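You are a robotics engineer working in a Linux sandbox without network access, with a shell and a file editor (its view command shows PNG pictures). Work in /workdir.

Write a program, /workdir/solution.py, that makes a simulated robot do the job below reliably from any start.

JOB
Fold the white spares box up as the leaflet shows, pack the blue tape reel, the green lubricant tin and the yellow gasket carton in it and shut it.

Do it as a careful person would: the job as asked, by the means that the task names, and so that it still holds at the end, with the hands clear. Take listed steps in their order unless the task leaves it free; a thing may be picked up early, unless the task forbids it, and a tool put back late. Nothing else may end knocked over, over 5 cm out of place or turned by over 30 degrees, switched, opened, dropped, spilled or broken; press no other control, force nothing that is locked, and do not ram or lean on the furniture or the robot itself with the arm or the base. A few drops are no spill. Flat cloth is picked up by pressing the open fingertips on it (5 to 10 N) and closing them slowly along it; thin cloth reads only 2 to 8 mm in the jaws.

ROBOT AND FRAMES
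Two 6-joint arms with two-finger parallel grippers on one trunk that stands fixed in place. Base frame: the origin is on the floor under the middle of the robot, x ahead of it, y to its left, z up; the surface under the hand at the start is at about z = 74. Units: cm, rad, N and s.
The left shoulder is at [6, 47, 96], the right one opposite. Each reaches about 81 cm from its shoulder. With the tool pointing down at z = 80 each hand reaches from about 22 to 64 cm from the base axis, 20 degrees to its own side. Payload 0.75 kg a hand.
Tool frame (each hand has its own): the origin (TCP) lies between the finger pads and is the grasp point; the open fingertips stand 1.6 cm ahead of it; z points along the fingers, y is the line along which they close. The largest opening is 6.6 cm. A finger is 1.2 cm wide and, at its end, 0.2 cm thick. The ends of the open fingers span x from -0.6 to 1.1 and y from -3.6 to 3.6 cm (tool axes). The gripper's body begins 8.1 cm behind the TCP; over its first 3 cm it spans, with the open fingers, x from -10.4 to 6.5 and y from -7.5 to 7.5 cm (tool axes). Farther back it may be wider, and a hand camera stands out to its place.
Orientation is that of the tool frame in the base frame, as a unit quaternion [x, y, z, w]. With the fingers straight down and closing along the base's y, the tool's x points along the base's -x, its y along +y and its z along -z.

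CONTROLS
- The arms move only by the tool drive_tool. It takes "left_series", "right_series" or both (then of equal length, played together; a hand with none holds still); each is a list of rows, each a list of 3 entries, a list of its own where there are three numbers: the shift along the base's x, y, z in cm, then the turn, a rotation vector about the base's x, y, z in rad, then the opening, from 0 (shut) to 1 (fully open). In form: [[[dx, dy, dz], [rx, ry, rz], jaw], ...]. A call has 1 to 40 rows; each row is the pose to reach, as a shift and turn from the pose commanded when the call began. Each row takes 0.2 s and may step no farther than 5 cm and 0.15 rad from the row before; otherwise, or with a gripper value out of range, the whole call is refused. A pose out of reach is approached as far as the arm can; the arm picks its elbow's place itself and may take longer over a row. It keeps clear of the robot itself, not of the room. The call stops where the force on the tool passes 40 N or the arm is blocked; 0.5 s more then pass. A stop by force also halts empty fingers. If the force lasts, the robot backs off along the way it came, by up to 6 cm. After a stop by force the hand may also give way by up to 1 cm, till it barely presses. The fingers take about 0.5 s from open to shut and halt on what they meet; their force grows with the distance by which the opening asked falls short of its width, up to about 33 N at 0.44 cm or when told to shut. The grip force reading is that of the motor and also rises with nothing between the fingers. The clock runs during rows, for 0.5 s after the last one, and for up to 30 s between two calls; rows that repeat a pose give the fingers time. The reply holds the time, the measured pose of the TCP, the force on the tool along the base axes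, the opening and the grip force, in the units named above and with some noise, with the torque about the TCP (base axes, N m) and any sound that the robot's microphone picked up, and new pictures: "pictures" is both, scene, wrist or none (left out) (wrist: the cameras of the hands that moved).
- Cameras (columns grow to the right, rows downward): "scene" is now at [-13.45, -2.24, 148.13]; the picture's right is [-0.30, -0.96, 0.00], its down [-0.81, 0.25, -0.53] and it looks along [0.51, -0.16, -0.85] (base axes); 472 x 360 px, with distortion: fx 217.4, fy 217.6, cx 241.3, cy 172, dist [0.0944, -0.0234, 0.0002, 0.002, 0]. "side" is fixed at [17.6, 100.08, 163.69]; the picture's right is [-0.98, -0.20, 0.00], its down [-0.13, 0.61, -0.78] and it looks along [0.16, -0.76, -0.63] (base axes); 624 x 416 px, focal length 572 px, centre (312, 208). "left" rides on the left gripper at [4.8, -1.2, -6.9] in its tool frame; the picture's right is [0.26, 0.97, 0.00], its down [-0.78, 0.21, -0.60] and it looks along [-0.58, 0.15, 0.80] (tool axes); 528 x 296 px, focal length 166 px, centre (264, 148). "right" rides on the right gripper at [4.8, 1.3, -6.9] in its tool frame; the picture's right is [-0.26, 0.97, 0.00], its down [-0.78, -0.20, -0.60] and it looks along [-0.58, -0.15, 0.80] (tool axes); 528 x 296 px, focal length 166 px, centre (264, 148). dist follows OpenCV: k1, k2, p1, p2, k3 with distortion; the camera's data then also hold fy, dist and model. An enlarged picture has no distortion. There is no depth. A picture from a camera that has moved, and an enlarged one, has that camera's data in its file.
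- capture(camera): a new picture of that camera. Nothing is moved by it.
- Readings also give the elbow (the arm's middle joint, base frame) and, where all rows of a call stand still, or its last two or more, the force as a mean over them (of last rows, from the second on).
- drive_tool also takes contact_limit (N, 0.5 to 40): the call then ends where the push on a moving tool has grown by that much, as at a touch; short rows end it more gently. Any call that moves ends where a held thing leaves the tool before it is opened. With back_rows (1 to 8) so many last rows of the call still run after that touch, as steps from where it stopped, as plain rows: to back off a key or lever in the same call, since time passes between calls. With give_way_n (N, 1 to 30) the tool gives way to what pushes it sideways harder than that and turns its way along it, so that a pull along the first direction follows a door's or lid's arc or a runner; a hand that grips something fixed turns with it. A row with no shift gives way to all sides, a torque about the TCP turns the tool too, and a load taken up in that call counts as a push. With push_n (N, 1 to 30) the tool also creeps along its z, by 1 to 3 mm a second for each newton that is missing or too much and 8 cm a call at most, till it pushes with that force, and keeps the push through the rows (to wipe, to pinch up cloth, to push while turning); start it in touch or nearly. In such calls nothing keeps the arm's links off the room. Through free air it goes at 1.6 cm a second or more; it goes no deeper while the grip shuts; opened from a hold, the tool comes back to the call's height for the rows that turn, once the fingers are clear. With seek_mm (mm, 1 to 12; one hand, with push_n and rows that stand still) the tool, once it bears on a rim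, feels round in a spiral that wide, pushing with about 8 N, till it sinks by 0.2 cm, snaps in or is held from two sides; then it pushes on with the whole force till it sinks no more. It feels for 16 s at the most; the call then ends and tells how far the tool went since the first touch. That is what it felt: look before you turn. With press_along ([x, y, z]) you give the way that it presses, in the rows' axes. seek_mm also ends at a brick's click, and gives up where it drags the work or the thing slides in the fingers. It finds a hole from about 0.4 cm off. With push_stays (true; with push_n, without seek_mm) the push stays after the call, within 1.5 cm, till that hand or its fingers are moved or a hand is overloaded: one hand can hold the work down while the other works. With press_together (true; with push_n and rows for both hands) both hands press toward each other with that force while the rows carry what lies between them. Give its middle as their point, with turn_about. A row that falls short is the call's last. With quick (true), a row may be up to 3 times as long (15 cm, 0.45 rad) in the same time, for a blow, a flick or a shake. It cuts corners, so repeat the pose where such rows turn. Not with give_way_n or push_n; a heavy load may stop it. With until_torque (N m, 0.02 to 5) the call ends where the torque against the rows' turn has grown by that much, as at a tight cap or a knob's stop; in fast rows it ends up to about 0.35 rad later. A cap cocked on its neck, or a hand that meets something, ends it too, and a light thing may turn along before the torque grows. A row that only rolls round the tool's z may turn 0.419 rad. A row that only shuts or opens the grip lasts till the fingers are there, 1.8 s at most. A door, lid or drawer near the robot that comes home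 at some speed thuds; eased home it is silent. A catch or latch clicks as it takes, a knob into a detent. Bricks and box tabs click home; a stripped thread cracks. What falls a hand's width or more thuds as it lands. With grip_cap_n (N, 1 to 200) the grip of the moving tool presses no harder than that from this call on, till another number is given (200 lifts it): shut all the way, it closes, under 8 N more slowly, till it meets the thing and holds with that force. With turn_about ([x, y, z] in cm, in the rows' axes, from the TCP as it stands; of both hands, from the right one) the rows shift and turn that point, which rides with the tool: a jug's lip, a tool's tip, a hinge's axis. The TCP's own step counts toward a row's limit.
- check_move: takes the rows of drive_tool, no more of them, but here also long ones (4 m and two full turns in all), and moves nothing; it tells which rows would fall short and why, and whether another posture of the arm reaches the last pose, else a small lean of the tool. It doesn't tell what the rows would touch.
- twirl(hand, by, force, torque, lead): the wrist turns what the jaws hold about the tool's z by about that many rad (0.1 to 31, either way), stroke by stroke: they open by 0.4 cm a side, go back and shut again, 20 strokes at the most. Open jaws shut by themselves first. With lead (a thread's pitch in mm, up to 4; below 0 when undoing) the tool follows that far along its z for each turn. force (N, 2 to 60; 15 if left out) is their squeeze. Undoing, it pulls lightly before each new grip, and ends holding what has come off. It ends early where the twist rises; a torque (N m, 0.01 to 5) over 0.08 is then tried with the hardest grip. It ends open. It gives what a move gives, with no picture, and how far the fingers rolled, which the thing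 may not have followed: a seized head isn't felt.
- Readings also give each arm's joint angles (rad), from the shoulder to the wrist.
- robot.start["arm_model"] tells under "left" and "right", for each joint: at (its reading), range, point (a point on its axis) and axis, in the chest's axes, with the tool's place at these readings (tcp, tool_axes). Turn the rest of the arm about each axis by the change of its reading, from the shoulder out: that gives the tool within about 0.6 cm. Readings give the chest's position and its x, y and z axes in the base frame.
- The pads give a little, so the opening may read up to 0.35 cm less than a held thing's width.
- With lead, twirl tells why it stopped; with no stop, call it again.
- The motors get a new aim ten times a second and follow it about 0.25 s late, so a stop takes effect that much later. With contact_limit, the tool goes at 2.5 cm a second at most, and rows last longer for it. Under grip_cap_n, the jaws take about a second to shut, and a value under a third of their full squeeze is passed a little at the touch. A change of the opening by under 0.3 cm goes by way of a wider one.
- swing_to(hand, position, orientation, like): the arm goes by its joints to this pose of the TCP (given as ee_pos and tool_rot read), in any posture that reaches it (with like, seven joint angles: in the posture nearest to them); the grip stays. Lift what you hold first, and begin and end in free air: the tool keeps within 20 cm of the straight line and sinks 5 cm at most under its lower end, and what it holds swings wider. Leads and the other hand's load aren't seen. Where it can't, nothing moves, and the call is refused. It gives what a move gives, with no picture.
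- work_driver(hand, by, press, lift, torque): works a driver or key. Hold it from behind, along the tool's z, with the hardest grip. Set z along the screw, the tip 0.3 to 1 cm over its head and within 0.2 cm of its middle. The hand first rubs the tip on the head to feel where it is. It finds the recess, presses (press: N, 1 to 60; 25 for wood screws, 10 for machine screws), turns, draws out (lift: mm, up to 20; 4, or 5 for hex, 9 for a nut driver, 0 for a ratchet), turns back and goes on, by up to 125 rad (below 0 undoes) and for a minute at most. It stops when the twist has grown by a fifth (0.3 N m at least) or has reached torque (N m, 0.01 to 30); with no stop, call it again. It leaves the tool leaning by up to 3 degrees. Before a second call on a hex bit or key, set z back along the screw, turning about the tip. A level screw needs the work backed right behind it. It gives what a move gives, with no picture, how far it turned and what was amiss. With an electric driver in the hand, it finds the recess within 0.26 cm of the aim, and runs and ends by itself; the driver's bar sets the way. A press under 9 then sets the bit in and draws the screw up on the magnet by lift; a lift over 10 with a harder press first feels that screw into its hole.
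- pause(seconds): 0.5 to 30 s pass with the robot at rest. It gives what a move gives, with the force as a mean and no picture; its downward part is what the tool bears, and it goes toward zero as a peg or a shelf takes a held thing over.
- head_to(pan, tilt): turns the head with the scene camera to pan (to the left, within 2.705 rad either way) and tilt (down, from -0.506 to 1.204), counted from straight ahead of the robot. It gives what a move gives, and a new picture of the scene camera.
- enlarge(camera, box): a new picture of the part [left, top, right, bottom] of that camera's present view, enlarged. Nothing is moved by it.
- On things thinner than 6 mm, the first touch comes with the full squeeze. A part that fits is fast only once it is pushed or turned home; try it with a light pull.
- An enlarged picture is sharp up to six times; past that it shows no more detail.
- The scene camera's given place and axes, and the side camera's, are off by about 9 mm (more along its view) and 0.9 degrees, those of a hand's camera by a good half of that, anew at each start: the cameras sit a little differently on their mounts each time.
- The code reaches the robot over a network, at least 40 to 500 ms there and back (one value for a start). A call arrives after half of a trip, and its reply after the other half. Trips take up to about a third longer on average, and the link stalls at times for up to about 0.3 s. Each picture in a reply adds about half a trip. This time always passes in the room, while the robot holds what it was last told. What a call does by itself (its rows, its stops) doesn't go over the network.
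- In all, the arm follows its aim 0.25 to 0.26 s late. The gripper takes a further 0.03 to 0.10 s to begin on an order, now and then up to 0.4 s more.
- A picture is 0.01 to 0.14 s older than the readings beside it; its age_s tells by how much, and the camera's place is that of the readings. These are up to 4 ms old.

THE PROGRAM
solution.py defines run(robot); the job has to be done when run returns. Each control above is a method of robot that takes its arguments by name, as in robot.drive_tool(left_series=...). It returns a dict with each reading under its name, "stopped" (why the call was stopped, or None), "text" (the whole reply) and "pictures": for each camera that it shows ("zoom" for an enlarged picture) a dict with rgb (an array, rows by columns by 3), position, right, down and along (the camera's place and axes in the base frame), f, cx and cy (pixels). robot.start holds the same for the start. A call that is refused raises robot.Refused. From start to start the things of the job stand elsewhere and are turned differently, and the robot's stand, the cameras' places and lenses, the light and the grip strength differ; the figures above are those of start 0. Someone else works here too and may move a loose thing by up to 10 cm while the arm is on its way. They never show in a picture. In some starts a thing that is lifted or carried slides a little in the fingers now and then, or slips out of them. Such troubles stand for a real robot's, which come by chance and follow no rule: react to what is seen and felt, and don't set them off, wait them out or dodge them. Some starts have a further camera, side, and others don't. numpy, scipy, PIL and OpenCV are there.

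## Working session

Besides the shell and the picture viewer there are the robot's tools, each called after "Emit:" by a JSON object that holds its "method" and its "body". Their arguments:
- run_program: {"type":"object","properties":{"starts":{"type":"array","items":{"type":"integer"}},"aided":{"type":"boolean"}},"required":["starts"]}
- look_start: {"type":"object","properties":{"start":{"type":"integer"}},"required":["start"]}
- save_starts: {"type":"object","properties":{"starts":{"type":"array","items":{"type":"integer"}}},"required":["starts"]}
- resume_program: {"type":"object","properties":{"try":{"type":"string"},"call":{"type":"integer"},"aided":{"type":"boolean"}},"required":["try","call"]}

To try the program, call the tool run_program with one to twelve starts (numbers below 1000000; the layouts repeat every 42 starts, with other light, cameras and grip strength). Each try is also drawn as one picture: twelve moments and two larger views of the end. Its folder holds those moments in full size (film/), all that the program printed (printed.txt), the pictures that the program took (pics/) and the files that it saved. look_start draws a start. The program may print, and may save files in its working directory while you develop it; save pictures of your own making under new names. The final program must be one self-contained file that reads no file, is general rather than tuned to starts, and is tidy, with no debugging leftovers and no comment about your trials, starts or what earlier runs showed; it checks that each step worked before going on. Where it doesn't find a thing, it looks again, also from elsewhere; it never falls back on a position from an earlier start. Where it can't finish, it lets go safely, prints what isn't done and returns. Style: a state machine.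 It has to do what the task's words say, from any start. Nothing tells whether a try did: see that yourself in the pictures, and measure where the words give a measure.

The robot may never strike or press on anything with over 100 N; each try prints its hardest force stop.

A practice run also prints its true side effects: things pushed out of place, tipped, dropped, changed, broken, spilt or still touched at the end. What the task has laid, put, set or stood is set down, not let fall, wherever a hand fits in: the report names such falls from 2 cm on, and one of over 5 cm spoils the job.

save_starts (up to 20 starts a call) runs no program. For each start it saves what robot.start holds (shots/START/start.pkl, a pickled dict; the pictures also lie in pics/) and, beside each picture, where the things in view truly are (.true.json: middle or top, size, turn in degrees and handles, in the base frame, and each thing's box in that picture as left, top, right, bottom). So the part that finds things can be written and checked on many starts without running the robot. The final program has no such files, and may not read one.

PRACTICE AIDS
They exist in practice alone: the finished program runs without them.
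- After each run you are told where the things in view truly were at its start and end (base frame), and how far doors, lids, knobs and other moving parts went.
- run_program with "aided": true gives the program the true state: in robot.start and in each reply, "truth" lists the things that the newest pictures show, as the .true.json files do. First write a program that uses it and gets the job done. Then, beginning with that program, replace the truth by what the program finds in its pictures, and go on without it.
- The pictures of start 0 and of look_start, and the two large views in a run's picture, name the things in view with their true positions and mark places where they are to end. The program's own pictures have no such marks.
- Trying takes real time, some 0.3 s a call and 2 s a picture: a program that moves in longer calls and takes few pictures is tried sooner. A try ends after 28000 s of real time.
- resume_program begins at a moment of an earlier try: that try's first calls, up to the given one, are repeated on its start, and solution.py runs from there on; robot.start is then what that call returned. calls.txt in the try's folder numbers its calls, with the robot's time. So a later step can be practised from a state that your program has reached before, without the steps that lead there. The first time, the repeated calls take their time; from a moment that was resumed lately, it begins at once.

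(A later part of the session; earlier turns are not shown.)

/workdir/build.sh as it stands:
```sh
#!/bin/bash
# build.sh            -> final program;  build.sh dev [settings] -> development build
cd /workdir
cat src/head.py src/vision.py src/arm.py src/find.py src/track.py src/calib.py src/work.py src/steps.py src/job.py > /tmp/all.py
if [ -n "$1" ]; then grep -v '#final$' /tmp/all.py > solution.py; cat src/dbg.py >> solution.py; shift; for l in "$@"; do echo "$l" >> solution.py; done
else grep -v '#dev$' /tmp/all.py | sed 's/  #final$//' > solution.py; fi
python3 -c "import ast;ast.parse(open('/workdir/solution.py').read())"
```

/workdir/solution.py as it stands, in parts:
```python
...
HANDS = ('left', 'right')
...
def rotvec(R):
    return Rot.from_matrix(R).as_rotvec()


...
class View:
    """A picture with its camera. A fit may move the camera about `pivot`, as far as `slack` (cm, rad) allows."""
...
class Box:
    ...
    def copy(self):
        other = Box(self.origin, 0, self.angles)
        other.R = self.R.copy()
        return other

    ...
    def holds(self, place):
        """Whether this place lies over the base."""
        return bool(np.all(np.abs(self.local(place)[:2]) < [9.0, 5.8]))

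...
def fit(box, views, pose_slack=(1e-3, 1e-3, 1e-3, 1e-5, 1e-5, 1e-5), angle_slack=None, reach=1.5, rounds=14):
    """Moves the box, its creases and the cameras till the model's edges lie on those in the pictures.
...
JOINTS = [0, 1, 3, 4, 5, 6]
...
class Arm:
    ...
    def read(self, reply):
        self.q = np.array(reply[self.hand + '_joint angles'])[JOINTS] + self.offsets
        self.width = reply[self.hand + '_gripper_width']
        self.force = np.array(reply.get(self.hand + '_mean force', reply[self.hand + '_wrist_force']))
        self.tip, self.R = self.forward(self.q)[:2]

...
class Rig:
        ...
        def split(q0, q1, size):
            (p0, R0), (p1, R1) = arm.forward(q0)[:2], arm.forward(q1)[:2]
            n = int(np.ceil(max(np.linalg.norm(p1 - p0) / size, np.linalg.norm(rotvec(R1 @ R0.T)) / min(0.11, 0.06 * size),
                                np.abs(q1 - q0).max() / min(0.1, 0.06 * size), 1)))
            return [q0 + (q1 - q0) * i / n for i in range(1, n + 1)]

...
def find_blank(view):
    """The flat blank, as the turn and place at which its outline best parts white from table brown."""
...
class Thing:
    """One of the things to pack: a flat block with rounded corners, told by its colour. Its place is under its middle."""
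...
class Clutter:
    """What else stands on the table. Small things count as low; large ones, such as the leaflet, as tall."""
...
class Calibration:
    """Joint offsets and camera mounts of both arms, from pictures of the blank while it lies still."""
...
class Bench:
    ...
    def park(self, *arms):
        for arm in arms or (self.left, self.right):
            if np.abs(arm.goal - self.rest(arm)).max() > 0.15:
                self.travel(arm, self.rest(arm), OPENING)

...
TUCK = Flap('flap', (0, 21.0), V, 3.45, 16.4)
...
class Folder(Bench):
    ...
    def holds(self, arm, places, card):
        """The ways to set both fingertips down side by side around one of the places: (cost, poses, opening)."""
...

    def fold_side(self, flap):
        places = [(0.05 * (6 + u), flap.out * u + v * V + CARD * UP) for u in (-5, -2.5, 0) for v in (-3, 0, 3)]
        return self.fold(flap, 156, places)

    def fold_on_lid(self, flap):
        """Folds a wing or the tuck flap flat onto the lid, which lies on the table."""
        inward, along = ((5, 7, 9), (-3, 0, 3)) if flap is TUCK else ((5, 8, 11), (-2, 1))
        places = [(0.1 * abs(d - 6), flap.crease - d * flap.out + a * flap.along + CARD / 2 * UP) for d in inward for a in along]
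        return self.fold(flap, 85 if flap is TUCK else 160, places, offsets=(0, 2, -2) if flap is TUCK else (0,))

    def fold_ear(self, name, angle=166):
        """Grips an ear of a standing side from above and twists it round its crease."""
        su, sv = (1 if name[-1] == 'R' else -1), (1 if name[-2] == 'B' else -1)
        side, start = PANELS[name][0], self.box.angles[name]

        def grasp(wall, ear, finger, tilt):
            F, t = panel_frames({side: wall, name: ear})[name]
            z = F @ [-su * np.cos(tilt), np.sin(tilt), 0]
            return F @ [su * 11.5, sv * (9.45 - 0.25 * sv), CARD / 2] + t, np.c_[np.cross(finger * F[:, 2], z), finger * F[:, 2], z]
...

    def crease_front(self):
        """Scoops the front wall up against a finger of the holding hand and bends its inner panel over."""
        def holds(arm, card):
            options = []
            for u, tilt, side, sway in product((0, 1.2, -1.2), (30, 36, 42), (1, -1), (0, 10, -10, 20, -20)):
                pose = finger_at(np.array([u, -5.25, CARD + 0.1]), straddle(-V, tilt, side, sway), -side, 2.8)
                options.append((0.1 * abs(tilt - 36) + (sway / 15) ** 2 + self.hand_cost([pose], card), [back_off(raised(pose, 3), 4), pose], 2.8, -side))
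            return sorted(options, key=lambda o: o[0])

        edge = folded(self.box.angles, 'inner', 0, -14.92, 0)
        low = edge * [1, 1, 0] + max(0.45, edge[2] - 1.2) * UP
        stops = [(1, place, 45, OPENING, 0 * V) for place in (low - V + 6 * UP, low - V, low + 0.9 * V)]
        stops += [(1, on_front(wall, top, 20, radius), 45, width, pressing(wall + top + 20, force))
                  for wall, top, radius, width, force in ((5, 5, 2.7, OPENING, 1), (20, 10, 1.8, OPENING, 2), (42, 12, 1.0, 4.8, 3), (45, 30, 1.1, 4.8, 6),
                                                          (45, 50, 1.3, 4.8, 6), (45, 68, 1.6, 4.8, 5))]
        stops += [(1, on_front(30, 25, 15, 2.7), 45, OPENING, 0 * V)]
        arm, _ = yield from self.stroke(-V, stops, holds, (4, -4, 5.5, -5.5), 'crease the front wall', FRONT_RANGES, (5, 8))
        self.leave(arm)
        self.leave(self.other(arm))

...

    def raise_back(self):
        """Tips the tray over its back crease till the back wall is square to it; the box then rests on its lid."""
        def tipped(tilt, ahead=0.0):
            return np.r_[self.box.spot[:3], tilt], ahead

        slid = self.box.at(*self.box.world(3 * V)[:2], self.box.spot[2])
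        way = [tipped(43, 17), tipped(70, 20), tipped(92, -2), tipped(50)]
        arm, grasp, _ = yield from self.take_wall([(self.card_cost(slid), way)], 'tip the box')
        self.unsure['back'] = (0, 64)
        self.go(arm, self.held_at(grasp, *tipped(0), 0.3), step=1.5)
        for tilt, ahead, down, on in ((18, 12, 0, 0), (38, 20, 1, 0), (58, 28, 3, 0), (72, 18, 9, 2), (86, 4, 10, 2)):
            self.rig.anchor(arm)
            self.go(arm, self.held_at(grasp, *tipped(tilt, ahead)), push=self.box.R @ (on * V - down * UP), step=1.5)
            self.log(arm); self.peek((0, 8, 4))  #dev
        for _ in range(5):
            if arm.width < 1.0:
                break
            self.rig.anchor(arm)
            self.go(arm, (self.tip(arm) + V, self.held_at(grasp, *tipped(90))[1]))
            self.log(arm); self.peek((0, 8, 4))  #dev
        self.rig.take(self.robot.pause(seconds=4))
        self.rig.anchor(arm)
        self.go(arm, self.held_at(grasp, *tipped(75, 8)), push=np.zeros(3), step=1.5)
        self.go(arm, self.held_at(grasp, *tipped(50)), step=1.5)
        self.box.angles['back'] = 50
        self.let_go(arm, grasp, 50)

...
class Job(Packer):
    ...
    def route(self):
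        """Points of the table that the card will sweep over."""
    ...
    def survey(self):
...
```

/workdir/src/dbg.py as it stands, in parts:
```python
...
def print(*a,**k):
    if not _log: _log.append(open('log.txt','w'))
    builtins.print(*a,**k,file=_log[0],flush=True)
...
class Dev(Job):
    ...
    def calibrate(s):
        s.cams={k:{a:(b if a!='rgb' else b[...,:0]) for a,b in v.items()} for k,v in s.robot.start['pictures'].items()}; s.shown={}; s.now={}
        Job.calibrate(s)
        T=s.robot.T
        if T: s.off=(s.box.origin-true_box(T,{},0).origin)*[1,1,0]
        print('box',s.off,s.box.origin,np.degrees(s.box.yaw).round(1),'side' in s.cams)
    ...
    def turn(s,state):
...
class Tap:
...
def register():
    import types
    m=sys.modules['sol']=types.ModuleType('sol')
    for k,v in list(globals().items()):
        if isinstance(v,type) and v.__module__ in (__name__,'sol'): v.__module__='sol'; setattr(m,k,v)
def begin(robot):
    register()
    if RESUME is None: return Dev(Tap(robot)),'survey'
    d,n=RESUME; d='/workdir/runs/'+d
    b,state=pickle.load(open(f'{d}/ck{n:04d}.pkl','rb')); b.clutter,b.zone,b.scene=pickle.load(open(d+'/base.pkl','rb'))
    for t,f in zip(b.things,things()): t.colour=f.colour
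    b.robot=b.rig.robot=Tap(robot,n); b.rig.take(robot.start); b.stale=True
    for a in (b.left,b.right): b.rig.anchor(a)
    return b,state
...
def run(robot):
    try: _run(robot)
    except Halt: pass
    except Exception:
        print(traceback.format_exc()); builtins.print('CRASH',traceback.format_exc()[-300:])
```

Emit:
{"method": "run_program", "body": {"starts": [0,8,9,10,23,27,31,3], "aided": true}}

```text
start 0: the program ran to its end; ended at 0 s after 0 calls; force stops 0; side effects: none; picture: runs/079_start0/film.png
truly, at the start (base frame, cm): white spares box middle [33.5, 11.3, 74.1], turned -81.0 degrees; blue tape reel middle [42.2, -10.7, 74.8], turned -2.0 degrees; white spares box inside top [33.7, 11.3, 74.3], turned -81.0 degrees; green lubricant tin middle [50.9, -6.8, 74.9], turned -97.0 degrees; yellow gasket carton middle [25.6, -13.5, 74.9], turned 143.0 degrees; white spares box back wall middle [41.5, 12.6, 74.1], turned to -0.0 degrees (shut 90.0, open 0.0); white spares box left back ear middle [39.6, 23.7, 74.1], turned to 0.0 degrees (shut 90.0, open 0.0); white spares box left side middle [31.7, 22.5, 74.1], turned to 0.0 degrees (shut 90.0, open 0.0); white spares box lid middle [48.9, 13.8, 74.1], turned to -0.0 degrees (shut 90.0, open 0.0); white spares box left lid wing middle [47.5, 24.0, 74.1], turned to 0.0 degrees (shut 90.0, open 0.0); white spares box front wall middle [25.5, 10.0, 74.1], turned to -0.0 degrees (shut 90.0, open 0.0); white spares box left front ear middle [23.5, 21.1, 74.1], turned to -0.0 degrees (shut 90.0, open 0.0); white spares box right back ear middle [43.2, 1.5, 74.1], turned to 0.0 degrees (shut 90.0, open 0.0); white spares box wall top middle [23.1, 9.6, 74.1], turned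 to -0.0 degrees (shut 90.0, open 0.0); white spares box right side middle [35.3, 0.1, 74.1], turned to 0.0 degrees (shut 90.0, open 0.0); black diffuser middle [36.1, -29.2, 75.2], turned -90.0 degrees
truly, at the end (base frame, cm): white spares box middle [33.5, 11.3, 74.1], turned -81.0 degrees; blue tape reel middle [42.2, -10.7, 74.8], turned -2.0 degrees; white spares box inside top [33.7, 11.3, 74.3], turned -81.0 degrees; green lubricant tin middle [50.9, -6.8, 74.9], turned -97.0 degrees; yellow gasket carton middle [25.6, -13.5, 74.9], turned 143.0 degrees; white spares box back wall middle [41.5, 12.6, 74.1], turned to -0.0 degrees (shut 90.0, open 0.0); white spares box left back ear middle [39.6, 23.7, 74.1], turned to 0.0 degrees (shut 90.0, open 0.0); white spares box left side middle [31.7, 22.5, 74.1], turned to 0.0 degrees (shut 90.0, open 0.0); white spares box lid middle [48.9, 13.8, 74.1], turned to -0.0 degrees (shut 90.0, open 0.0); white spares box left lid wing middle [47.5, 24.0, 74.1], turned to 0.0 degrees (shut 90.0, open 0.0); white spares box front wall middle [25.5, 10.0, 74.1], turned to -0.0 degrees (shut 90.0, open 0.0); white spares box left front ear middle [23.5, 21.1, 74.1], turned to -0.0 degrees (shut 90.0, open 0.0); white spares box right back ear middle [43.2, 1.5, 74.1], turned to 0.0 degrees (shut 90.0, open 0.0); white spares box wall top middle [23.1, 9.6, 74.1], turned to -0.0 degrees (shut 90.0, open 0.0); white spares box right side middle [35.3, 0.1, 74.1], turned to 0.0 degrees (shut 90.0, open 0.0); black diffuser middle [36.1, -29.2, 75.2], turned -90.0 degrees
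truly, parts that move: white spares box back wall turns from 90 (shut) to 0 (open) degrees: -0 at the start, -0 to -0 on the way, -0 at the end; white spares box left back ear turns from 90 (shut) to 0 (open) degrees: 0 at the start, 0 to 0 on the way, 0 at the end; white spares box left side turns from 90 (shut) to 0 (open) degrees: 0 at the start, 0 to 0 on the way, 0 at the end; white spares box lid turns from 90 (shut) to 0 (open) degrees: -0 at the start, -0 to -0 on the way, -0 at the end; white spares box left lid wing turns from 90 (shut) to 0 (open) degrees: 0 at the start, 0 to 0 on the way, 0 at the end; white spares box front wall turns from 90 (shut) to 0 (open) degrees: -0 at the start, -0 to -0 on the way, -0 at the end; white spares box left front ear turns from 90 (shut) to 0 (open) degrees: -0 at the start, -0 to -0 on the way, -0 at the end; white spares box right back ear turns from 90 (shut) to 0 (open) degrees: 0 at the start, 0 to 0 on the way, 0 at the end
CRASH int(f'== {state} call {s.robot.n} t {s.rig.reply["time"]:.0f} real {time.time()-s.robot.t0:.0f} spot',s.box.spot.round(1))
                                                                                                            ^^^^^^^^^^
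AttributeError: 'NoneType' object has no attribute 'spot'

start 8: the program ran to its end; ended at 0 s after 0 calls; force stops 0; side effects: none; picture: runs/079_start8/film.png
truly, at the start (base frame, cm): white spares box middle [35.8, 15.3, 74.1], turned -66.0 degrees; blue tape reel middle [23.2, 0.0, 74.8], turned 8.0 degrees; white spares box inside top [35.9, 15.4, 74.3], turned -66.0 degrees; green lubricant tin middle [37.1, -2.3, 74.9], turned -39.0 degrees; yellow gasket carton middle [45.6, -9.4, 74.9], turned 132.0 degrees; black diffuser middle [39.9, -24.2, 75.2], turned -90.0 degrees; black diffuser middle [31.1, -24.2, 75.2], turned -90.0 degrees; black diffuser middle [48.7, -24.2, 75.2], turned -90.0 degrees; cream impeller middle [39.9, -33.0, 75.0], turned -56.0 degrees; black diffuser middle [22.3, -24.2, 75.2], turned -90.0 degrees; cream impeller middle [31.1, -33.0, 75.0], turned -73.0 degrees; white spares box right front ear middle [32.7, 1.6, 74.1], turned to -0.0 degrees (shut 90.0, open 0.0); cream impeller middle [48.7, -33.0, 75.0], turned -39.0 degrees; white spares box right side middle [40.3, 4.9, 74.1], turned to 0.0 degrees (shut 90.0, open 0.0); white spares box front wall middle [28.4, 12.1, 74.1], turned to -0.0 degrees (shut 90.0, open 0.0); white spares box wall top middle [26.1, 11.1, 74.1], turned to -0.0 degrees (shut 90.0, open 0.0)
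truly, at the end (base frame, cm): white spares box middle [35.8, 15.3, 74.1], turned -66.0 degrees; blue tape reel middle [23.2, 0.0, 74.8], turned 8.0 degrees; white spares box inside top [35.9, 15.4, 74.3], turned -66.0 degrees; green lubricant tin middle [37.1, -2.3, 74.9], turned -39.0 degrees; yellow gasket carton middle [45.6, -9.4, 74.9], turned 132.0 degrees; black diffuser middle [39.9, -24.2, 75.2], turned -90.0 degrees; black diffuser middle [31.1, -24.2, 75.2], turned -90.0 degrees; black diffuser middle [48.7, -24.2, 75.2], turned -90.0 degrees; cream impeller middle [39.9, -33.0, 75.0], turned -56.0 degrees; black diffuser middle [22.3, -24.2, 75.2], turned -90.0 degrees; cream impeller middle [31.1, -33.0, 75.0], turned -73.0 degrees; white spares box right front ear middle [32.7, 1.6, 74.1], turned to -0.0 degrees (shut 90.0, open 0.0); cream impeller middle [48.7, -33.0, 75.0], turned -39.0 degrees; white spares box right side middle [40.3, 4.9, 74.1], turned to 0.0 degrees (shut 90.0, open 0.0); white spares box front wall middle [28.4, 12.1, 74.1], turned to -0.0 degrees (shut 90.0, open 0.0); white spares box wall top middle [26.1, 11.1, 74.1], turned to -0.0 degrees (shut 90.0, open 0.0)
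truly, parts that move: white spares box right front ear turns from 90 (shut) to 0 (open) degrees: -0 at the start, -0 to -0 on the way, -0 at the end; white spares box right side turns from 90 (shut) to 0 (open) degrees: 0 at the start, 0 to 0 on the way, 0 at the end; white spares box front wall turns from 90 (shut) to 0 (open) degrees: -0 at the start, -0 to -0 on the way, -0 at the end; white spares box wall top turns from 90 (shut) to 0 (open) degrees: -0 at the start, -0 to -0 on the way, -0 at the end
CRASH int(f'== {state} call {s.robot.n} t {s.rig.reply["time"]:.0f} real {time.time()-s.robot.t0:.0f} spot',s.box.spot.round(1))
                                                                                                            ^^^^^^^^^^
AttributeError: 'NoneType' object has no attribute 'spot'

start 9: the program ran to its end; ended at 0 s after 0 calls; force stops 0; side effects: none; picture: runs/079_start9/film.png
truly, at the start (base frame, cm): white spares box middle [26.7, 20.2, 74.1], turned -79.0 degrees; blue tape reel middle [31.4, -0.1, 74.8], turned 138.0 degrees; white spares box inside top [26.9, 20.3, 74.3], turned -79.0 degrees; green lubricant tin middle [50.3, 8.0, 74.9], turned -45.0 degrees; yellow gasket carton middle [42.4, 0.0, 74.9], turned 90.0 degrees; white spares box right side middle [28.9, 9.1, 74.1], turned to 0.0 degrees (shut 90.0, open 0.0); white spares box right back ear middle [36.8, 10.7, 74.1], turned to 0.0 degrees (shut 90.0, open 0.0); black diffuser middle [31.1, -19.2, 75.2], turned -90.0 degrees; black diffuser middle [39.9, -19.2, 75.2], turned -90.0 degrees; white spares box right front ear middle [20.8, 7.6, 74.1], turned to -0.0 degrees (shut 90.0, open 0.0); white spares box left lid wing middle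 [40.3, 33.4, 74.1], turned to 0.0 degrees (shut 90.0, open 0.0); white spares box right lid wing middle [44.3, 13.2, 74.1], turned to 0.0 degrees (shut 90.0, open 0.0); blue valve cap middle [46.8, 46.8, 75.7], turned -90.0 degrees; blue valve cap middle [40.0, 46.8, 75.7], turned -90.0 degrees; black diffuser middle [22.3, -19.2, 75.2], turned -90.0 degrees; black diffuser middle [48.7, -19.2, 75.2], turned -90.0 degrees
truly, at the end (base frame, cm): white spares box middle [26.7, 20.2, 74.1], turned -79.0 degrees; blue tape reel middle [31.4, -0.1, 74.8], turned 138.0 degrees; white spares box inside top [26.9, 20.3, 74.3], turned -79.0 degrees; green lubricant tin middle [50.3, 8.0, 74.9], turned -45.0 degrees; yellow gasket carton middle [42.4, 0.0, 74.9], turned 90.0 degrees; white spares box right side middle [28.9, 9.1, 74.1], turned to 0.0 degrees (shut 90.0, open 0.0); white spares box right back ear middle [36.8, 10.7, 74.1], turned to 0.0 degrees (shut 90.0, open 0.0); black diffuser middle [31.1, -19.2, 75.2], turned -90.0 degrees; black diffuser middle [39.9, -19.2, 75.2], turned -90.0 degrees; white spares box right front ear middle [20.8, 7.6, 74.1], turned to -0.0 degrees (shut 90.0, open 0.0); white spares box left lid wing middle [40.3, 33.4, 74.1], turned to 0.0 degrees (shut 90.0, open 0.0); white spares box right lid wing middle [44.3, 13.2, 74.1], turned to 0.0 degrees (shut 90.0, open 0.0); blue valve cap middle [46.8, 46.8, 75.7], turned -90.0 degrees; blue valve cap middle [40.0, 46.8, 75.7], turned -90.0 degrees; black diffuser middle [22.3, -19.2, 75.2], turned -90.0 degrees; black diffuser middle [48.7, -19.2, 75.2], turned -90.0 degrees
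truly, parts that move: white spares box right side turns from 90 (shut) to 0 (open) degrees: 0 at the start, 0 to 0 on the way, 0 at the end; white spares box right back ear turns from 90 (shut) to 0 (open) degrees: 0 at the start, 0 to 0 on the way, 0 at the end; white spares box right front ear turns from 90 (shut) to 0 (open) degrees: -0 at the start, -0 to -0 on the way, -0 at the end; white spares box left lid wing turns from 90 (shut) to 0 (open) degrees: 0 at the start, 0 to 0 on the way, 0 at the end; white spares box right lid wing turns from 90 (shut) to 0 (open) degrees: 0 at the start, 0 to 0 on the way, 0 at the end
CRASH int(f'== {state} call {s.robot.n} t {s.rig.reply["time"]:.0f} real {time.time()-s.robot.t0:.0f} spot',s.box.spot.round(1))
                                                                                                            ^^^^^^^^^^
AttributeError: 'NoneType' object has no attribute 'spot'

start 10: the program ran to its end; ended at 0 s after 0 calls; force stops 0; side effects: none; picture: runs/079_start10/film.png
truly, at the start (base frame, cm): white spares box middle [44.9, 10.3, 74.1], turned 3.0 degrees; blue tape reel middle [32.3, -7.4, 74.8], turned -166.0 degrees; white spares box inside top [44.9, 10.5, 74.3], turned 3.0 degrees; green lubricant tin middle [44.9, -12.2, 74.9], turned -114.0 degrees; yellow gasket carton middle [62.5, -13.3, 74.9], turned -23.0 degrees; black diffuser middle [36.1, -29.2, 75.2], turned -90.0 degrees; black diffuser middle [27.3, -29.2, 75.2], turned -90.0 degrees; white spares box left back ear middle [33.2, 17.8, 74.1], turned to 0.0 degrees (shut 90.0, open 0.0); white spares box left front ear middle [34.0, 1.5, 74.1], turned to -0.0 degrees (shut 90.0, open 0.0); white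 spares box left side middle [33.6, 9.8, 74.1], turned to 0.0 degrees (shut 90.0, open 0.0); white spares box inner wall middle [45.5, -2.7, 74.1], turned to 0.0 degrees (shut 90.0, open 0.0); white spares box left lid wing middle [33.9, 25.7, 74.1], turned to 0.0 degrees (shut 90.0, open 0.0); black diffuser middle [44.9, -29.2, 75.2], turned -90.0 degrees; white spares box wall top middle [45.4, -0.2, 74.1], turned to -0.0 degrees (shut 90.0, open 0.0); white spares box back wall middle [44.5, 18.4, 74.1], turned to -0.0 degrees (shut 90.0, open 0.0); white spares box front wall middle [45.3, 2.2, 74.1], turned to -0.0 degrees (shut 90.0, open 0.0)
truly, at the end (base frame, cm): white spares box middle [44.9, 10.3, 74.1], turned 3.0 degrees; blue tape reel middle [32.3, -7.4, 74.8], turned -166.0 degrees; white spares box inside top [44.9, 10.5, 74.3], turned 3.0 degrees; green lubricant tin middle [44.9, -12.2, 74.9], turned -114.0 degrees; yellow gasket carton middle [62.5, -13.3, 74.9], turned -23.0 degrees; black diffuser middle [36.1, -29.2, 75.2], turned -90.0 degrees; black diffuser middle [27.3, -29.2, 75.2], turned -90.0 degrees; white spares box left back ear middle [33.2, 17.8, 74.1], turned to 0.0 degrees (shut 90.0, open 0.0); white spares box left front ear middle [34.0, 1.5, 74.1], turned to -0.0 degrees (shut 90.0, open 0.0); white spares box left side middle [33.6, 9.8, 74.1], turned to 0.0 degrees (shut 90.0, open 0.0); white spares box inner wall middle [45.5, -2.7, 74.1], turned to 0.0 degrees (shut 90.0, open 0.0); white spares box left lid wing middle [33.9, 25.7, 74.1], turned to 0.0 degrees (shut 90.0, open 0.0); black diffuser middle [44.9, -29.2, 75.2], turned -90.0 degrees; white spares box wall top middle [45.4, -0.2, 74.1], turned to -0.0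 degrees (shut 90.0, open 0.0); white spares box back wall middle [44.5, 18.4, 74.1], turned to -0.0 degrees (shut 90.0, open 0.0); white spares box front wall middle [45.3, 2.2, 74.1], turned to -0.0 degrees (shut 90.0, open 0.0)
truly, parts that move: white spares box left back ear turns from 90 (shut) to 0 (open) degrees: 0 at the start, 0 to 0 on the way, 0 at the end; white spares box left front ear turns from 90 (shut) to 0 (open) degrees: -0 at the start, -0 to -0 on the way, -0 at the end; white spares box left side turns from 90 (shut) to 0 (open) degrees: 0 at the start, 0 to 0 on the way, 0 at the end; white spares box inner wall turns from 90 (shut) to 0 (open) degrees: 0 at the start, 0 to 0 on the way, 0 at the end; white spares box left lid wing turns from 90 (shut) to 0 (open) degrees: 0 at the start, 0 to 0 on the way, 0 at the end; white spares box wall top turns from 90 (shut) to 0 (open) degrees: -0 at the start, -0 to -0 on the way, -0 at the end; white spares box back wall turns from 90 (shut) to 0 (open) degrees: -0 at the start, -0 to -0 on the way, -0 at the end; white spares box front wall turns from 90 (shut) to 0 (open) degrees: -0 at the start, -0 to -0 on the way, -0 at the end
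CRASH int(f'== {state} call {s.robot.n} t {s.rig.reply["time"]:.0f} real {time.time()-s.robot.t0:.0f} spot',s.box.spot.round(1))
                                                                                                            ^^^^^^^^^^
AttributeError: 'NoneType' object has no attribute 'spot'

start 23: the program ran to its end; ended at 0 s after 0 calls; force stops 0; side effects: none; picture: runs/079_start23/film.png
truly, at the start (base frame, cm): white spares box middle [44.7, 30.0, 74.1], turned -61.0 degrees; blue tape reel middle [47.7, 9.7, 74.8], turned 6.0 degrees; white spares box inside top [44.9, 30.1, 74.3], turned -61.0 degrees; green lubricant tin middle [43.4, -3.1, 74.9], turned 106.0 degrees; yellow gasket carton middle [58.8, 12.7, 74.9], turned 0.0 degrees; white spares box left side middle [39.2, 39.9, 74.1], turned to 0.0 degrees (shut 90.0, open 0.0); black diffuser middle [32.3, -14.2, 75.2], turned -90.0 degrees; white spares box left front ear middle [32.0, 35.8, 74.1], turned to -0.0 degrees (shut 90.0, open 0.0); white spares box left back ear middle [46.2, 43.7, 74.1], turned to 0.0 degrees (shut 90.0, open 0.0); black thumb knob middle [42.8, 51.8, 74.9], turned -90.0 degrees; black diffuser middle [41.1, -14.2, 75.2], turned -90.0 degrees; clamp bridge middle [35.8, 55.0, 74.7], turned 0.0 degrees; white spares box front wall middle [37.7, 26.0, 74.1], turned to -0.0 degrees (shut 90.0, open 0.0); clamp bridge middle [30.3, 55.0, 74.7], turned 0.0 degrees; blue valve cap middle [50.0, 51.8, 75.7], turned -90.0 degrees; white spares box wall top middle [35.5, 24.8, 74.1], turned to -0.0 degrees (shut 90.0, open 0.0)
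truly, at the end (base frame, cm): white spares box middle [44.7, 30.0, 74.1], turned -61.0 degrees; blue tape reel middle [47.7, 9.7, 74.8], turned 6.0 degrees; white spares box inside top [44.9, 30.1, 74.3], turned -61.0 degrees; green lubricant tin middle [43.4, -3.1, 74.9], turned 106.0 degrees; yellow gasket carton middle [58.8, 12.7, 74.9], turned 0.0 degrees; white spares box left side middle [39.2, 39.9, 74.1], turned to 0.0 degrees (shut 90.0, open 0.0); black diffuser middle [32.3, -14.2, 75.2], turned -90.0 degrees; white spares box left front ear middle [32.0, 35.8, 74.1], turned to -0.0 degrees (shut 90.0, open 0.0); white spares box left back ear middle [46.2, 43.7, 74.1], turned to 0.0 degrees (shut 90.0, open 0.0); black thumb knob middle [42.8, 51.8, 74.9], turned -90.0 degrees; black diffuser middle [41.1, -14.2, 75.2], turned -90.0 degrees; clamp bridge middle [35.8, 55.0, 74.7], turned 0.0 degrees; white spares box front wall middle [37.7, 26.0, 74.1], turned to -0.0 degrees (shut 90.0, open 0.0); clamp bridge middle [30.3, 55.0, 74.7], turned 0.0 degrees; blue valve cap middle [50.0, 51.8, 75.7], turned -90.0 degrees; white spares box wall top middle [35.5, 24.8, 74.1], turned to -0.0 degrees (shut 90.0, open 0.0)
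truly, parts that move: white spares box left side turns from 90 (shut) to 0 (open) degrees: 0 at the start, 0 to 0 on the way, 0 at the end; white spares box left front ear turns from 90 (shut) to 0 (open) degrees: -0 at the start, -0 to -0 on the way, -0 at the end; white spares box left back ear turns from 90 (shut) to 0 (open) degrees: 0 at the start, 0 to 0 on the way, 0 at the end; white spares box front wall turns from 90 (shut) to 0 (open) degrees: -0 at the start, -0 to -0 on the way, -0 at the end; white spares box wall top turns from 90 (shut) to 0 (open) degrees: -0 at the start, -0 to -0 on the way, -0 at the end
CRASH int(f'== {state} call {s.robot.n} t {s.rig.reply["time"]:.0f} real {time.time()-s.robot.t0:.0f} spot',s.box.spot.round(1))
                                                                                                            ^^^^^^^^^^
AttributeError: 'NoneType' object has no attribute 'spot'

start 27: the program ran to its end; ended at 0 s after 0 calls; force stops 0; side effects: none; picture: runs/079_start27/film.png
truly, at the start (base frame, cm): white spares box middle [40.9, 14.9, 74.1], turned -26.0 degrees; blue tape reel middle [30.8, -3.2, 74.8], turned -117.0 degrees; white spares box inside top [41.0, 15.0, 74.3], turned -26.0 degrees; green lubricant tin middle [54.1, -9.8, 74.9], turned 158.0 degrees; yellow gasket carton middle [45.2, -10.3, 74.9], turned -156.0 degrees; white spares box left side middle [30.7, 19.8, 74.1], turned to 0.0 degrees (shut 90.0, open 0.0); white spares box left front ear middle [27.2, 12.3, 74.1], turned to -0.0 degrees (shut 90.0, open 0.0); white spares box left back ear middle [34.2, 27.0, 74.1], turned to 0.0 degrees (shut 90.0, open 0.0); white spares box front wall middle [37.5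, 7.6, 74.1], turned to -0.0 degrees (shut 90.0, open 0.0); white spares box wall top middle [36.4, 5.4, 74.1], turned to -0.0 degrees (shut 90.0, open 0.0); white spares box inner wall middle [35.3, 3.2, 74.1], turned to 0.0 degrees (shut 90.0, open 0.0); white spares box back wall middle [44.4, 22.2, 74.1], turned to -0.0 degrees (shut 90.0, open 0.0); black diffuser middle [32.3, -24.2, 75.2], turned -90.0 degrees; white spares box left lid wing middle [38.6, 33.7, 74.1], turned to 0.0 degrees (shut 90.0, open 0.0); black diffuser middle [41.1, -24.2, 75.2], turned -90.0 degrees; white spares box lid middle [47.7, 29.0, 74.1], turned to -0.0 degrees (shut 90.0, open 0.0)
truly, at the end (base frame, cm): white spares box middle [40.9, 14.9, 74.1], turned -26.0 degrees; blue tape reel middle [30.8, -3.2, 74.8], turned -117.0 degrees; white spares box inside top [41.0, 15.0, 74.3], turned -26.0 degrees; green lubricant tin middle [54.1, -9.8, 74.9], turned 158.0 degrees; yellow gasket carton middle [45.2, -10.3, 74.9], turned -156.0 degrees; white spares box left side middle [30.7, 19.8, 74.1], turned to 0.0 degrees (shut 90.0, open 0.0); white spares box left front ear middle [27.2, 12.3, 74.1], turned to -0.0 degrees (shut 90.0, open 0.0); white spares box left back ear middle [34.2, 27.0, 74.1], turned to 0.0 degrees (shut 90.0, open 0.0); white spares box front wall middle [37.5, 7.6, 74.1], turned to -0.0 degrees (shut 90.0, open 0.0); white spares box wall top middle [36.4, 5.4, 74.1], turned to -0.0 degrees (shut 90.0, open 0.0); white spares box inner wall middle [35.3, 3.2, 74.1], turned to 0.0 degrees (shut 90.0, open 0.0); white spares box back wall middle [44.4, 22.2, 74.1], turned to -0.0 degrees (shut 90.0, open 0.0); black diffuser middle [32.3, -24.2,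 75.2], turned -90.0 degrees; white spares box left lid wing middle [38.6, 33.7, 74.1], turned to 0.0 degrees (shut 90.0, open 0.0); black diffuser middle [41.1, -24.2, 75.2], turned -90.0 degrees; white spares box lid middle [47.7, 29.0, 74.1], turned to -0.0 degrees (shut 90.0, open 0.0)
truly, parts that move: white spares box left side turns from 90 (shut) to 0 (open) degrees: 0 at the start, 0 to 0 on the way, 0 at the end; white spares box left front ear turns from 90 (shut) to 0 (open) degrees: -0 at the start, -0 to -0 on the way, -0 at the end; white spares box left back ear turns from 90 (shut) to 0 (open) degrees: 0 at the start, 0 to 0 on the way, 0 at the end; white spares box front wall turns from 90 (shut) to 0 (open) degrees: -0 at the start, -0 to -0 on the way, -0 at the end; white spares box wall top turns from 90 (shut) to 0 (open) degrees: -0 at the start, -0 to -0 on the way, -0 at the end; white spares box inner wall turns from 90 (shut) to 0 (open) degrees: 0 at the start, 0 to 0 on the way, 0 at the end; white spares box back wall turns from 90 (shut) to 0 (open) degrees: -0 at the start, -0 to -0 on the way, -0 at the end; white spares box left lid wing turns from 90 (shut) to 0 (open) degrees: 0 at the start, 0 to 0 on the way, 0 at the end
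CRASH int(f'== {state} call {s.robot.n} t {s.rig.reply["time"]:.0f} real {time.time()-s.robot.t0:.0f} spot',s.box.spot.round(1))
                                                                                                            ^^^^^^^^^^
AttributeError: 'NoneType' object has no attribute 'spot'

start 31: the program ran to its end; ended at 0 s after 0 calls; force stops 0; side effects: none; picture: runs/079_start31/film.png
truly, at the start (base frame, cm): white spares box middle [33.6, -0.5, 74.1], turned -74.0 degrees; blue tape reel middle [49.9, -18.2, 74.8], turned -95.0 degrees; white spares box inside top [33.7, -0.5, 74.3], turned -74.0 degrees; green lubricant tin middle [34.8, -20.5, 74.9], turned -124.0 degrees; yellow gasket carton middle [58.3, -18.8, 74.9], turned 120.0 degrees; black diffuser middle [36.1, -34.2, 75.2], turned -90.0 degrees; black diffuser middle [27.3, -34.2, 75.2], turned -90.0 degrees; black diffuser middle [44.9, -34.2, 75.2], turned -90.0 degrees; white spares box back wall middle [41.3, 1.8, 74.1], turned to -0.0 degrees (shut 90.0, open 0.0); white spares box left side middle [30.4, 10.3, 74.1], turned to 0.0 degrees (shut 90.0, open 0.0); white spares box left back ear middle [38.1, 12.6, 74.1], turned to 0.0 degrees (shut 90.0, open 0.0); cream impeller middle [36.1, -43.0, 75.0], turned -73.0 degrees; white spares box front wall middle [25.8, -2.8, 74.1], turned to -0.0 degrees (shut 90.0, open 0.0); white spares box left front ear middle [22.4, 8.0, 74.1], turned to -0.0 degrees (shut 90.0, open 0.0); white spares box wall top middle [23.4, -3.5, 74.1], turned to -0.0 degrees (shut 90.0, open 0.0); cream impeller middle [27.3, -43.0, 75.0], turned -90.0 degrees
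truly, at the end (base frame, cm): white spares box middle [33.6, -0.5, 74.1], turned -74.0 degrees; blue tape reel middle [49.9, -18.2, 74.8], turned -95.0 degrees; white spares box inside top [33.7, -0.5, 74.3], turned -74.0 degrees; green lubricant tin middle [34.8, -20.5, 74.9], turned -124.0 degrees; yellow gasket carton middle [58.3, -18.8, 74.9], turned 120.0 degrees; black diffuser middle [36.1, -34.2, 75.2], turned -90.0 degrees; black diffuser middle [27.3, -34.2, 75.2], turned -90.0 degrees; black diffuser middle [44.9, -34.2, 75.2], turned -90.0 degrees; white spares box back wall middle [41.3, 1.8, 74.1], turned to -0.0 degrees (shut 90.0, open 0.0); white spares box left side middle [30.4, 10.3, 74.1], turned to 0.0 degrees (shut 90.0, open 0.0); white spares box left back ear middle [38.1, 12.6, 74.1], turned to 0.0 degrees (shut 90.0, open 0.0); cream impeller middle [36.1, -43.0, 75.0], turned -73.0 degrees; white spares box front wall middle [25.8, -2.8, 74.1], turned to -0.0 degrees (shut 90.0, open 0.0); white spares box left front ear middle [22.4, 8.0, 74.1], turned to -0.0 degrees (shut 90.0, open 0.0); white spares box wall top middle [23.4, -3.5, 74.1], turned to -0.0 degrees (shut 90.0, open 0.0); cream impeller middle [27.3, -43.0, 75.0], turned -90.0 degrees
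truly, parts that move: white spares box back wall turns from 90 (shut) to 0 (open) degrees: -0 at the start, -0 to -0 on the way, -0 at the end; white spares box left side turns from 90 (shut) to 0 (open) degrees: 0 at the start, 0 to 0 on the way, 0 at the end; white spares box left back ear turns from 90 (shut) to 0 (open) degrees: 0 at the start, 0 to 0 on the way, 0 at the end; white spares box front wall turns from 90 (shut) to 0 (open) degrees: -0 at the start, -0 to -0 on the way, -0 at the end; white spares box left front ear turns from 90 (shut) to 0 (open) degrees: -0 at the start, -0 to -0 on the way, -0 at the end; white spares box wall top turns from 90 (shut) to 0 (open) degrees: -0 at the start, -0 to -0 on the way, -0 at the end
CRASH int(f'== {state} call {s.robot.n} t {s.rig.reply["time"]:.0f} real {time.time()-s.robot.t0:.0f} spot',s.box.spot.round(1))
                                                                                                            ^^^^^^^^^^
AttributeError: 'NoneType' object has no attribute 'spot'

start 3: the program ran to its end; ended at 0 s after 0 calls; force stops 0; side effects: none; picture: runs/079_start3/film.png
truly, at the start (base frame, cm): white spares box middle [32.8, 17.7, 74.1], turned -125.0 degrees; blue tape reel middle [57.0, -2.9, 74.8], turned -54.0 degrees; white spares box inside top [32.9, 17.6, 74.3], turned -125.0 degrees; green lubricant tin middle [48.5, -11.7, 74.9], turned 4.0 degrees; yellow gasket carton middle [31.1, -4.1, 74.9], turned -154.0 degrees; white spares box back wall middle [39.4, 13.1, 74.1], turned to -0.0 degrees (shut 90.0, open 0.0); white spares box left side middle [39.2, 27.0, 74.1], turned to 0.0 degrees (shut 90.0, open 0.0); white spares box left back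 ear middle [45.8, 22.4, 74.1], turned to 0.0 degrees (shut 90.0, open 0.0); black diffuser middle [36.1, -24.2, 75.2], turned -90.0 degrees; white spares box right lid wing middle [39.9, 0.2, 74.1], turned to 0.0 degrees (shut 90.0, open 0.0); white spares box front wall middle [26.1, 22.3, 74.1], turned to -0.0 degrees (shut 90.0, open 0.0); black diffuser middle [27.3, -24.2, 75.2], turned -90.0 degrees; white spares box left front ear middle [32.4, 31.7, 74.1], turned to -0.0 degrees (shut 90.0, open 0.0); white spares box right back ear middle [32.9, 3.9, 74.1], turned to 0.0 degrees (shut 90.0, open 0.0); white spares box wall top middle [24.1, 23.8, 74.1], turned to -0.0 degrees (shut 90.0, open 0.0); white spares box lid middle [45.6, 8.8, 74.1], turned to -0.0 degrees (shut 90.0, open 0.0)
truly, at the end (base frame, cm): white spares box middle [32.8, 17.7, 74.1], turned -125.0 degrees; blue tape reel middle [57.0, -2.9, 74.8], turned -54.0 degrees; white spares box inside top [32.9, 17.6, 74.3], turned -125.0 degrees; green lubricant tin middle [48.5, -11.7, 74.9], turned 4.0 degrees; yellow gasket carton middle [31.1, -4.1, 74.9], turned -154.0 degrees; white spares box back wall middle [39.4, 13.1, 74.1], turned to -0.0 degrees (shut 90.0, open 0.0); white spares box left side middle [39.2, 27.0, 74.1], turned to 0.0 degrees (shut 90.0, open 0.0); white spares box left back ear middle [45.8, 22.4, 74.1], turned to 0.0 degrees (shut 90.0, open 0.0); black diffuser middle [36.1, -24.2, 75.2], turned -90.0 degrees; white spares box right lid wing middle [39.9, 0.2, 74.1], turned to 0.0 degrees (shut 90.0, open 0.0); white spares box front wall middle [26.1, 22.3, 74.1], turned to -0.0 degrees (shut 90.0, open 0.0); black diffuser middle [27.3, -24.2, 75.2],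 turned -90.0 degrees; white spares box left front ear middle [32.4, 31.7, 74.1], turned to -0.0 degrees (shut 90.0, open 0.0); white spares box right back ear middle [32.9, 3.9, 74.1], turned to 0.0 degrees (shut 90.0, open 0.0); white spares box wall top middle [24.1, 23.8, 74.1], turned to -0.0 degrees (shut 90.0, open 0.0); white spares box lid middle [45.6, 8.8, 74.1], turned to -0.0 degrees (shut 90.0, open 0.0)
truly, parts that move: white spares box back wall turns from 90 (shut) to 0 (open) degrees: -0 at the start, -0 to -0 on the way, -0 at the end; white spares box left side turns from 90 (shut) to 0 (open) degrees: 0 at the start, 0 to 0 on the way, 0 at the end; white spares box left back ear turns from 90 (shut) to 0 (open) degrees: 0 at the start, 0 to 0 on the way, 0 at the end; white spares box right lid wing turns from 90 (shut) to 0 (open) degrees: 0 at the start, 0 to 0 on the way, 0 at the end; white spares box front wall turns from 90 (shut) to 0 (open) degrees: -0 at the start, -0 to -0 on the way, -0 at the end; white spares box left front ear turns from 90 (shut) to 0 (open) degrees: -0 at the start, -0 to -0 on the way, -0 at the end; white spares box right back ear turns from 90 (shut) to 0 (open) degrees: 0 at the start, 0 to 0 on the way, 0 at the end; white spares box wall top turns from 90 (shut) to 0 (open) degrees: -0 at the start, -0 to -0 on the way, -0 at the end
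CRASH int(f'== {state} call {s.robot.n} t {s.rig.reply["time"]:.0f} real {time.time()-s.robot.t0:.0f} spot',s.box.spot.round(1))
                                                                                                            ^^^^^^^^^^
AttributeError: 'NoneType' object has no attribute 'spot'
```

```bash
cd /workdir; sed -i "s/spot',s.box.spot.round(1))/spot',s.box and s.box.spot.round(1))/" src/dbg.py
cat > tools/mock.py <<'E'
# offline run of the whole state machine with ideal physics
import sys,os,pickle,time
os.makedirs('/tmp/mock',exist_ok=True); os.chdir('/tmp/mock'); os.system('rm -f /tmp/mock/*.pkl')
exec(open('/workdir/solution.py').read())
def ld(f): return pickle.load(open(f,'rb'))
class Refused(Exception): pass
class Mock:
    Refused=Refused
    def __init__(s,n): s.start=ld(f'/workdir/shots/{n}/start.pkl'); s.job=None; s.t=0; s.widths={'left':6.6,'right':6.6}; s.grab=None
    def reply(s):
        r=dict(s.start); r['time']=s.t; r['stopped']=None; r['text']=''; r['truth']=[]
        for h,a in s.job.rig.arms.items():
            q=np.zeros(7); q[JOINTS]=a.goal-a.offsets; r[h+'_joint angles']=q; r[h+'_gripper_width']=max(a.jaw*6.6,s.grab or 0)
        r['pictures']={**s.start['pictures'],'zoom':s.start['pictures']['scene']}
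        return r
    def drive_tool(s,**k):
        for h in HANDS:
            rows=k.get(h+'_series')
            if rows:
                assert 1<=len(rows)<=40
                p,R=np.zeros(3),np.eye(3)
                for d,r,j in rows:
                    if np.linalg.norm(np.array(d)-p)>5 or np.linalg.norm(rotvec(turn(r)@R.T))>0.15: builtins.print('REFUSED',np.linalg.norm(np.array(d)-p),np.linalg.norm(rotvec(turn(r)@R.T)))
                    p,R=np.array(d),turn(r)
        s.t+=0.2*len(rows or k['left_series'])+0.9
        return s.reply()
    def pause(s,seconds): s.t+=seconds; return s.reply()
    def __getattr__(s,k): return lambda **a:s.reply()
def ideal(name,effect):
    f=getattr(Job,name)
    def g(s,*a,**k):
        if name=='move': s.robot.r.grab=None
        it=f(s,*a,**k); yield next(it)
        if name=='move': s.robot.r.grab=a[0].size[1]-0.1
        elif name in('lift',): s.robot.r.grab=a[0].length
        elif name in('raise_back',): s.robot.r.grab=1.2
        try:
            for _ in it: pass
        finally: s.robot.r.grab=None
        s.box.angles.update(effect(s,*a))
    setattr(Dev,name,g)
ideal('lift',lambda s,f,*a:{f.name:12}); ideal('fold_side',lambda s,f:{f.name:91}); ideal('fold_ear',lambda s,n:{n:95})
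ideal('crease_front',lambda s:dict(front=24,top=35,inner=12)); ideal('roll',lambda s:dict(front=90,top=90,inner=90))
ideal('raise_back',lambda s:dict(back=43,tilt=43)); ideal('fold_on_lid',lambda s,f:{f.name:55 if f is TUCK else 94})
ideal('shut',lambda s:dict(back=88,lid=92,flap=86)); ideal('move',lambda s,*a:{})
realfind=Thing.find
def find(t,view,box,near,within):
    t.misfits=[]
    if t.place is None: t.place=t.last.copy()
    t.inside=box.holds(t.place); t.last=t.place; return True
def look(s): s.park(); s.unsure={}; s.stale=False
Dev.look=look; Dev.check=lambda s,t:None
def play(n,base=None):
    robot=Mock(n)
    def begin_(r):
        register(); j=Dev(Tap(robot)); robot.job=j; j.shown={}; j.now={}
        if base is None:
            sc,z,T,*_=ld(f'/workdir/runs/078_start{n}/survey.pkl'); v=View(z); j.box,_=find_blank(v); fit(j.box,[v],(2,2,1e-3,1e-5,1e-5,0.1))
            for t in j.things: realfind(t,v,j.box,np.array([42,0.]),45)
            j.clutter=Clutter(v,j.box,j.things); j.scene=v
        else:
            b,_=ld(sorted(glob.glob(base+'/ck*.pkl'))[1]); j.clutter,_,j.scene=ld(base+'/base.pkl'); j.box=b.box
            for t,o in zip(j.things,b.things): t.place,t.yaw=o.place,o.yaw
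        for t in j.things: t.last=t.place
        j.zone=j.route(); j.cal=Calibration(j.rig,j.box,None); j.park(); Thing.find=find
        return j,'clear'
    globals()['begin']=begin_
    run(robot); builtins.print(n,'sim time',round(robot.t))
import glob
if __name__=='__main__':
    for n in sys.argv[1:]:
        if '_start' in n: play(int(n.split('start')[1])%42,'/workdir/runs/'+n)
        else: play(int(n))
E
./build.sh dev; time python3 tools/mock.py 9; grep -v '^[ ]*[lr] \[\|price\|^\[' /tmp/mock/log.txt | cut -c1-170 | head -80
```

```text
front real 75 clear5 sides7 ears5 crease4 front10
9 sim time 1406
== clear call 2 t 8 real 4 spot [ 27.4  21.6 -77.7   0. ]
   move blue tape reel right 2.7 [32.77  1.56 74.  ] -> [ 53.  -35.5  74. ] spin -0.13 [ 0.  0. -1.]
== clear call 16 t 38 real 5 spot [ 27.4  21.6 -77.7   0. ]
   move yellow gasket carton right 6.9 [43.72  1.73 74.  ] -> [ 29. -34.  74.] spin 0.3 [-0.02  0.41 -0.91]
== clear call 30 t 74 real 7 spot [ 27.4  21.6 -77.7   0. ]
   move green lubricant tin left 14.5 [51.93 10.11 74.  ] -> [42.5 -2.5 74. ] spin -0.26 [ 0.16 -0.13 -0.98]
== clear call 44 t 100 real 10 spot [ 27.4  21.6 -77.7   0. ]
   move green lubricant tin right 3.7 [42.5 -2.5 74. ] -> [ 57.5 -26.5  74. ] spin -0.5 [ 0.15  0.14 -0.98]
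== clear call 58 t 128 real 11 spot [ 27.4  21.6 -77.7   0. ]
== sides call 58 t 128 real 11 spot [ 27.4  21.6 -77.7   0. ]
== sides call 69 t 152 real 14 spot [ 35.    5.  -77.7   0. ]
   lift sideL left 0.2 [-7.52  0.    0.28] 1 0
== sides call 81 t 180 real 16 spot [ 35.    5.  -77.7   0. ]
   pair fold the sideL left [1.7 1.5 0.1 3.2] [0 1 0] hold [ 5.   -3.    0.43] [-0.07  0.16 -0.98] 5.0
== sides call 103 t 231 real 18 spot [ 35.    5.  -77.7   0. ]
    carry the box left 0.1 [-9.11  2.5   2.19] [-0.02  0.   -1.  ] (array([ 35.,   8., -90.,   0.]), 0, 0.5)
== sides call 111 t 250 real 24 spot [ 35.   8. -90.   0.]
   lift sideR left 1.5 [ 7.52 -2.    0.28] -1 0
== sides call 123 t 279 real 26 spot [ 35.   8. -90.   0.]
   pair fold the sideR right [3.7 3.1 0.3 2.7] [ 2 -1  0] hold [-2.5  -3.    0.43] [ 0.03  0.17 -0.98] 5.0
== sides call 145 t 327 real 29 spot [ 35.   8. -90.   0.]
== ears call 145 t 327 real 29 spot [ 35.   8. -90.   0.]
   pair fold the earFL left [3.  1.2 1.7 3.2] [88.    1.   -0.25] hold [2.5  3.   0.43] [-0.51 -0.13 -0.85] 3.0
== ears call 163 t 390 real 32 spot [ 35.   8. -90.   0.]
   pair fold the earFR right [2.1 0.9 1.  2.7] [88.   -1.   -0.25] hold [-2.5   3.    0.43] [ 0.53 -0.04 -0.85] 5.0
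== ears call 181 t 455 real 34 spot [ 35.   8. -90.   0.]
   pair fold the earBR right [3.1 1.7 1.  2.5] [82.    1.    0.25] hold [-2.5   3.    0.43] [ 0.53 -0.04 -0.85] 5.0
== ears call 199 t 519 real 36 spot [ 35.   8. -90.   0.]
   pair fold the earBL left [3.4 1.  2.  2.4] [88.   -1.    0.25] hold [2.5  0.   0.43] [-0.53  0.06 -0.85] 3.0
== ears call 217 t 582 real 39 spot [ 35.   8. -90.   0.]
== crease call 217 t 582 real 39 spot [ 35.   8. -90.   0.]
    carry the box left 0.5 [9.11 2.5  2.19] [ 0.02  0.   -1.  ] (array([34.,  9.,  0.,  0.]), 0, 0.5)
== crease call 225 t 609 real 45 spot [34.  9. -0.  0.]
   lift inner left 1.5 [-2.   -8.96  0.28] -1 0
== crease call 237 t 638 real 47 spot [34.  9. -0.  0.]
   pair crease the front wall right [3.8 2.7 0.9 2.7] [ 5.5 -1.   0. ] hold [-1.2  -6.38  1.2 ] [ 0.   -0.59 -0.81] 2.8
== front call 257 t 681 real 50 spot [34.  9. -0.  0.]
    carry the box left 0.1 [9.11 2.5  2.19] [ 0.02  0.   -1.  ] (array([33.,  4.,  3.,  0.]), 0, 0.5)
== front call 265 t 698 real 53 spot [33.  4.  3.  0.]
   pair roll the front wall right [12.8  4.8  7.4  2.2] [-3 -1 -6] hold [-1.5   3.4   0.43] [-0.19 -0.64 -0.74] 1.0
Could not roll the front wall home: the right hand cannot reach [30.6 -0.  83.3]
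== front call 303 t 777 real 56 spot [33.  4.  3.  0.]
   pair roll the front wall right [12.8  4.8  7.4  2.2] [-3 -1 -6] hold [-1.5   3.4   0.43] [-0.19 -0.64 -0.74] 1.0
Could not roll the front wall home: the right hand cannot reach [30.6 -0.  83.3]
== front call 341 t 856 real 58 spot [33.  4.  3.  0.]
   pair roll the front wall right [12.8  4.8  7.4  2.2] [-3 -1 -6] hold [-1.5   3.4   0.43] [-0.19 -0.64 -0.74] 1.0
Could not roll the front wall home: the right hand cannot reach [30.6 -0.  83.3]
== front call 379 t 934 real 61 spot [33.  4.  3.  0.]
   pair roll the front wall right [12.8  4.8  7.4  2.2] [-3 -1 -6] hold [-1.5   3.4   0.43] [-0.19 -0.64 -0.74] 1.0
Could not roll the front wall home: the right hand cannot reach [30.6 -0.  83.3]
== front call 417 t 1013 real 63 spot [33.  4.  3.  0.]
   pair roll the front wall right [12.8  4.8  7.4  2.2] [-3 -1 -6] hold [-1.5   3.4   0.43] [-0.19 -0.64 -0.74] 1.0
Could not roll the front wall home: the right hand cannot reach [30.6 -0.  83.3]
== front call 455 t 1091 real 65 spot [33.  4.  3.  0.]
   pair roll the front wall right [12.8  4.8  7.4  2.2] [-3 -1 -6] hold [-1.5   3.4   0.43] [-0.19 -0.64 -0.74] 1.0
Could not roll the front wall home: the right hand cannot reach [30.6 -0.  83.3]
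== front call 493 t 1170 real 68 spot [33.  4.  3.  0.]
   pair roll the front wall right [12.8  4.8  7.4  2.2] [-3 -1 -6] hold [-1.5   3.4   0.43] [-0.19 -0.64 -0.74] 1.0
Could not roll the front wall home: the right hand cannot reach [30.6 -0.  83.3]
== front call 531 t 1249 real 70 spot [33.  4.  3.  0.]
   pair roll the front wall right [12.8  4.8  7.4  2.2] [-3 -1 -6] hold [-1.5   3.4   0.43] [-0.19 -0.64 -0.74] 1.0
Could not roll the front wall home: the right hand cannot reach [30.6 -0.  83.3]
== front call 569 t 1327 real 73 spot [33.  4.  3.  0.]
   pair roll the front wall right [12.8  4.8  7.4  2.2] [-3 -1 -6] hold [-1.5   3.4   0.43] [-0.19 -0.64 -0.74] 1.0
Could not roll the front wall home: the right hand cannot reach [30.6 -0.  83.3]
Not done: roll the front wall home; fold the back wall up; fold the wings and the tuck flap; pack the things; shut the lid
real	1m15.496s
user	1m14.365s
sys	0m0.215s
```

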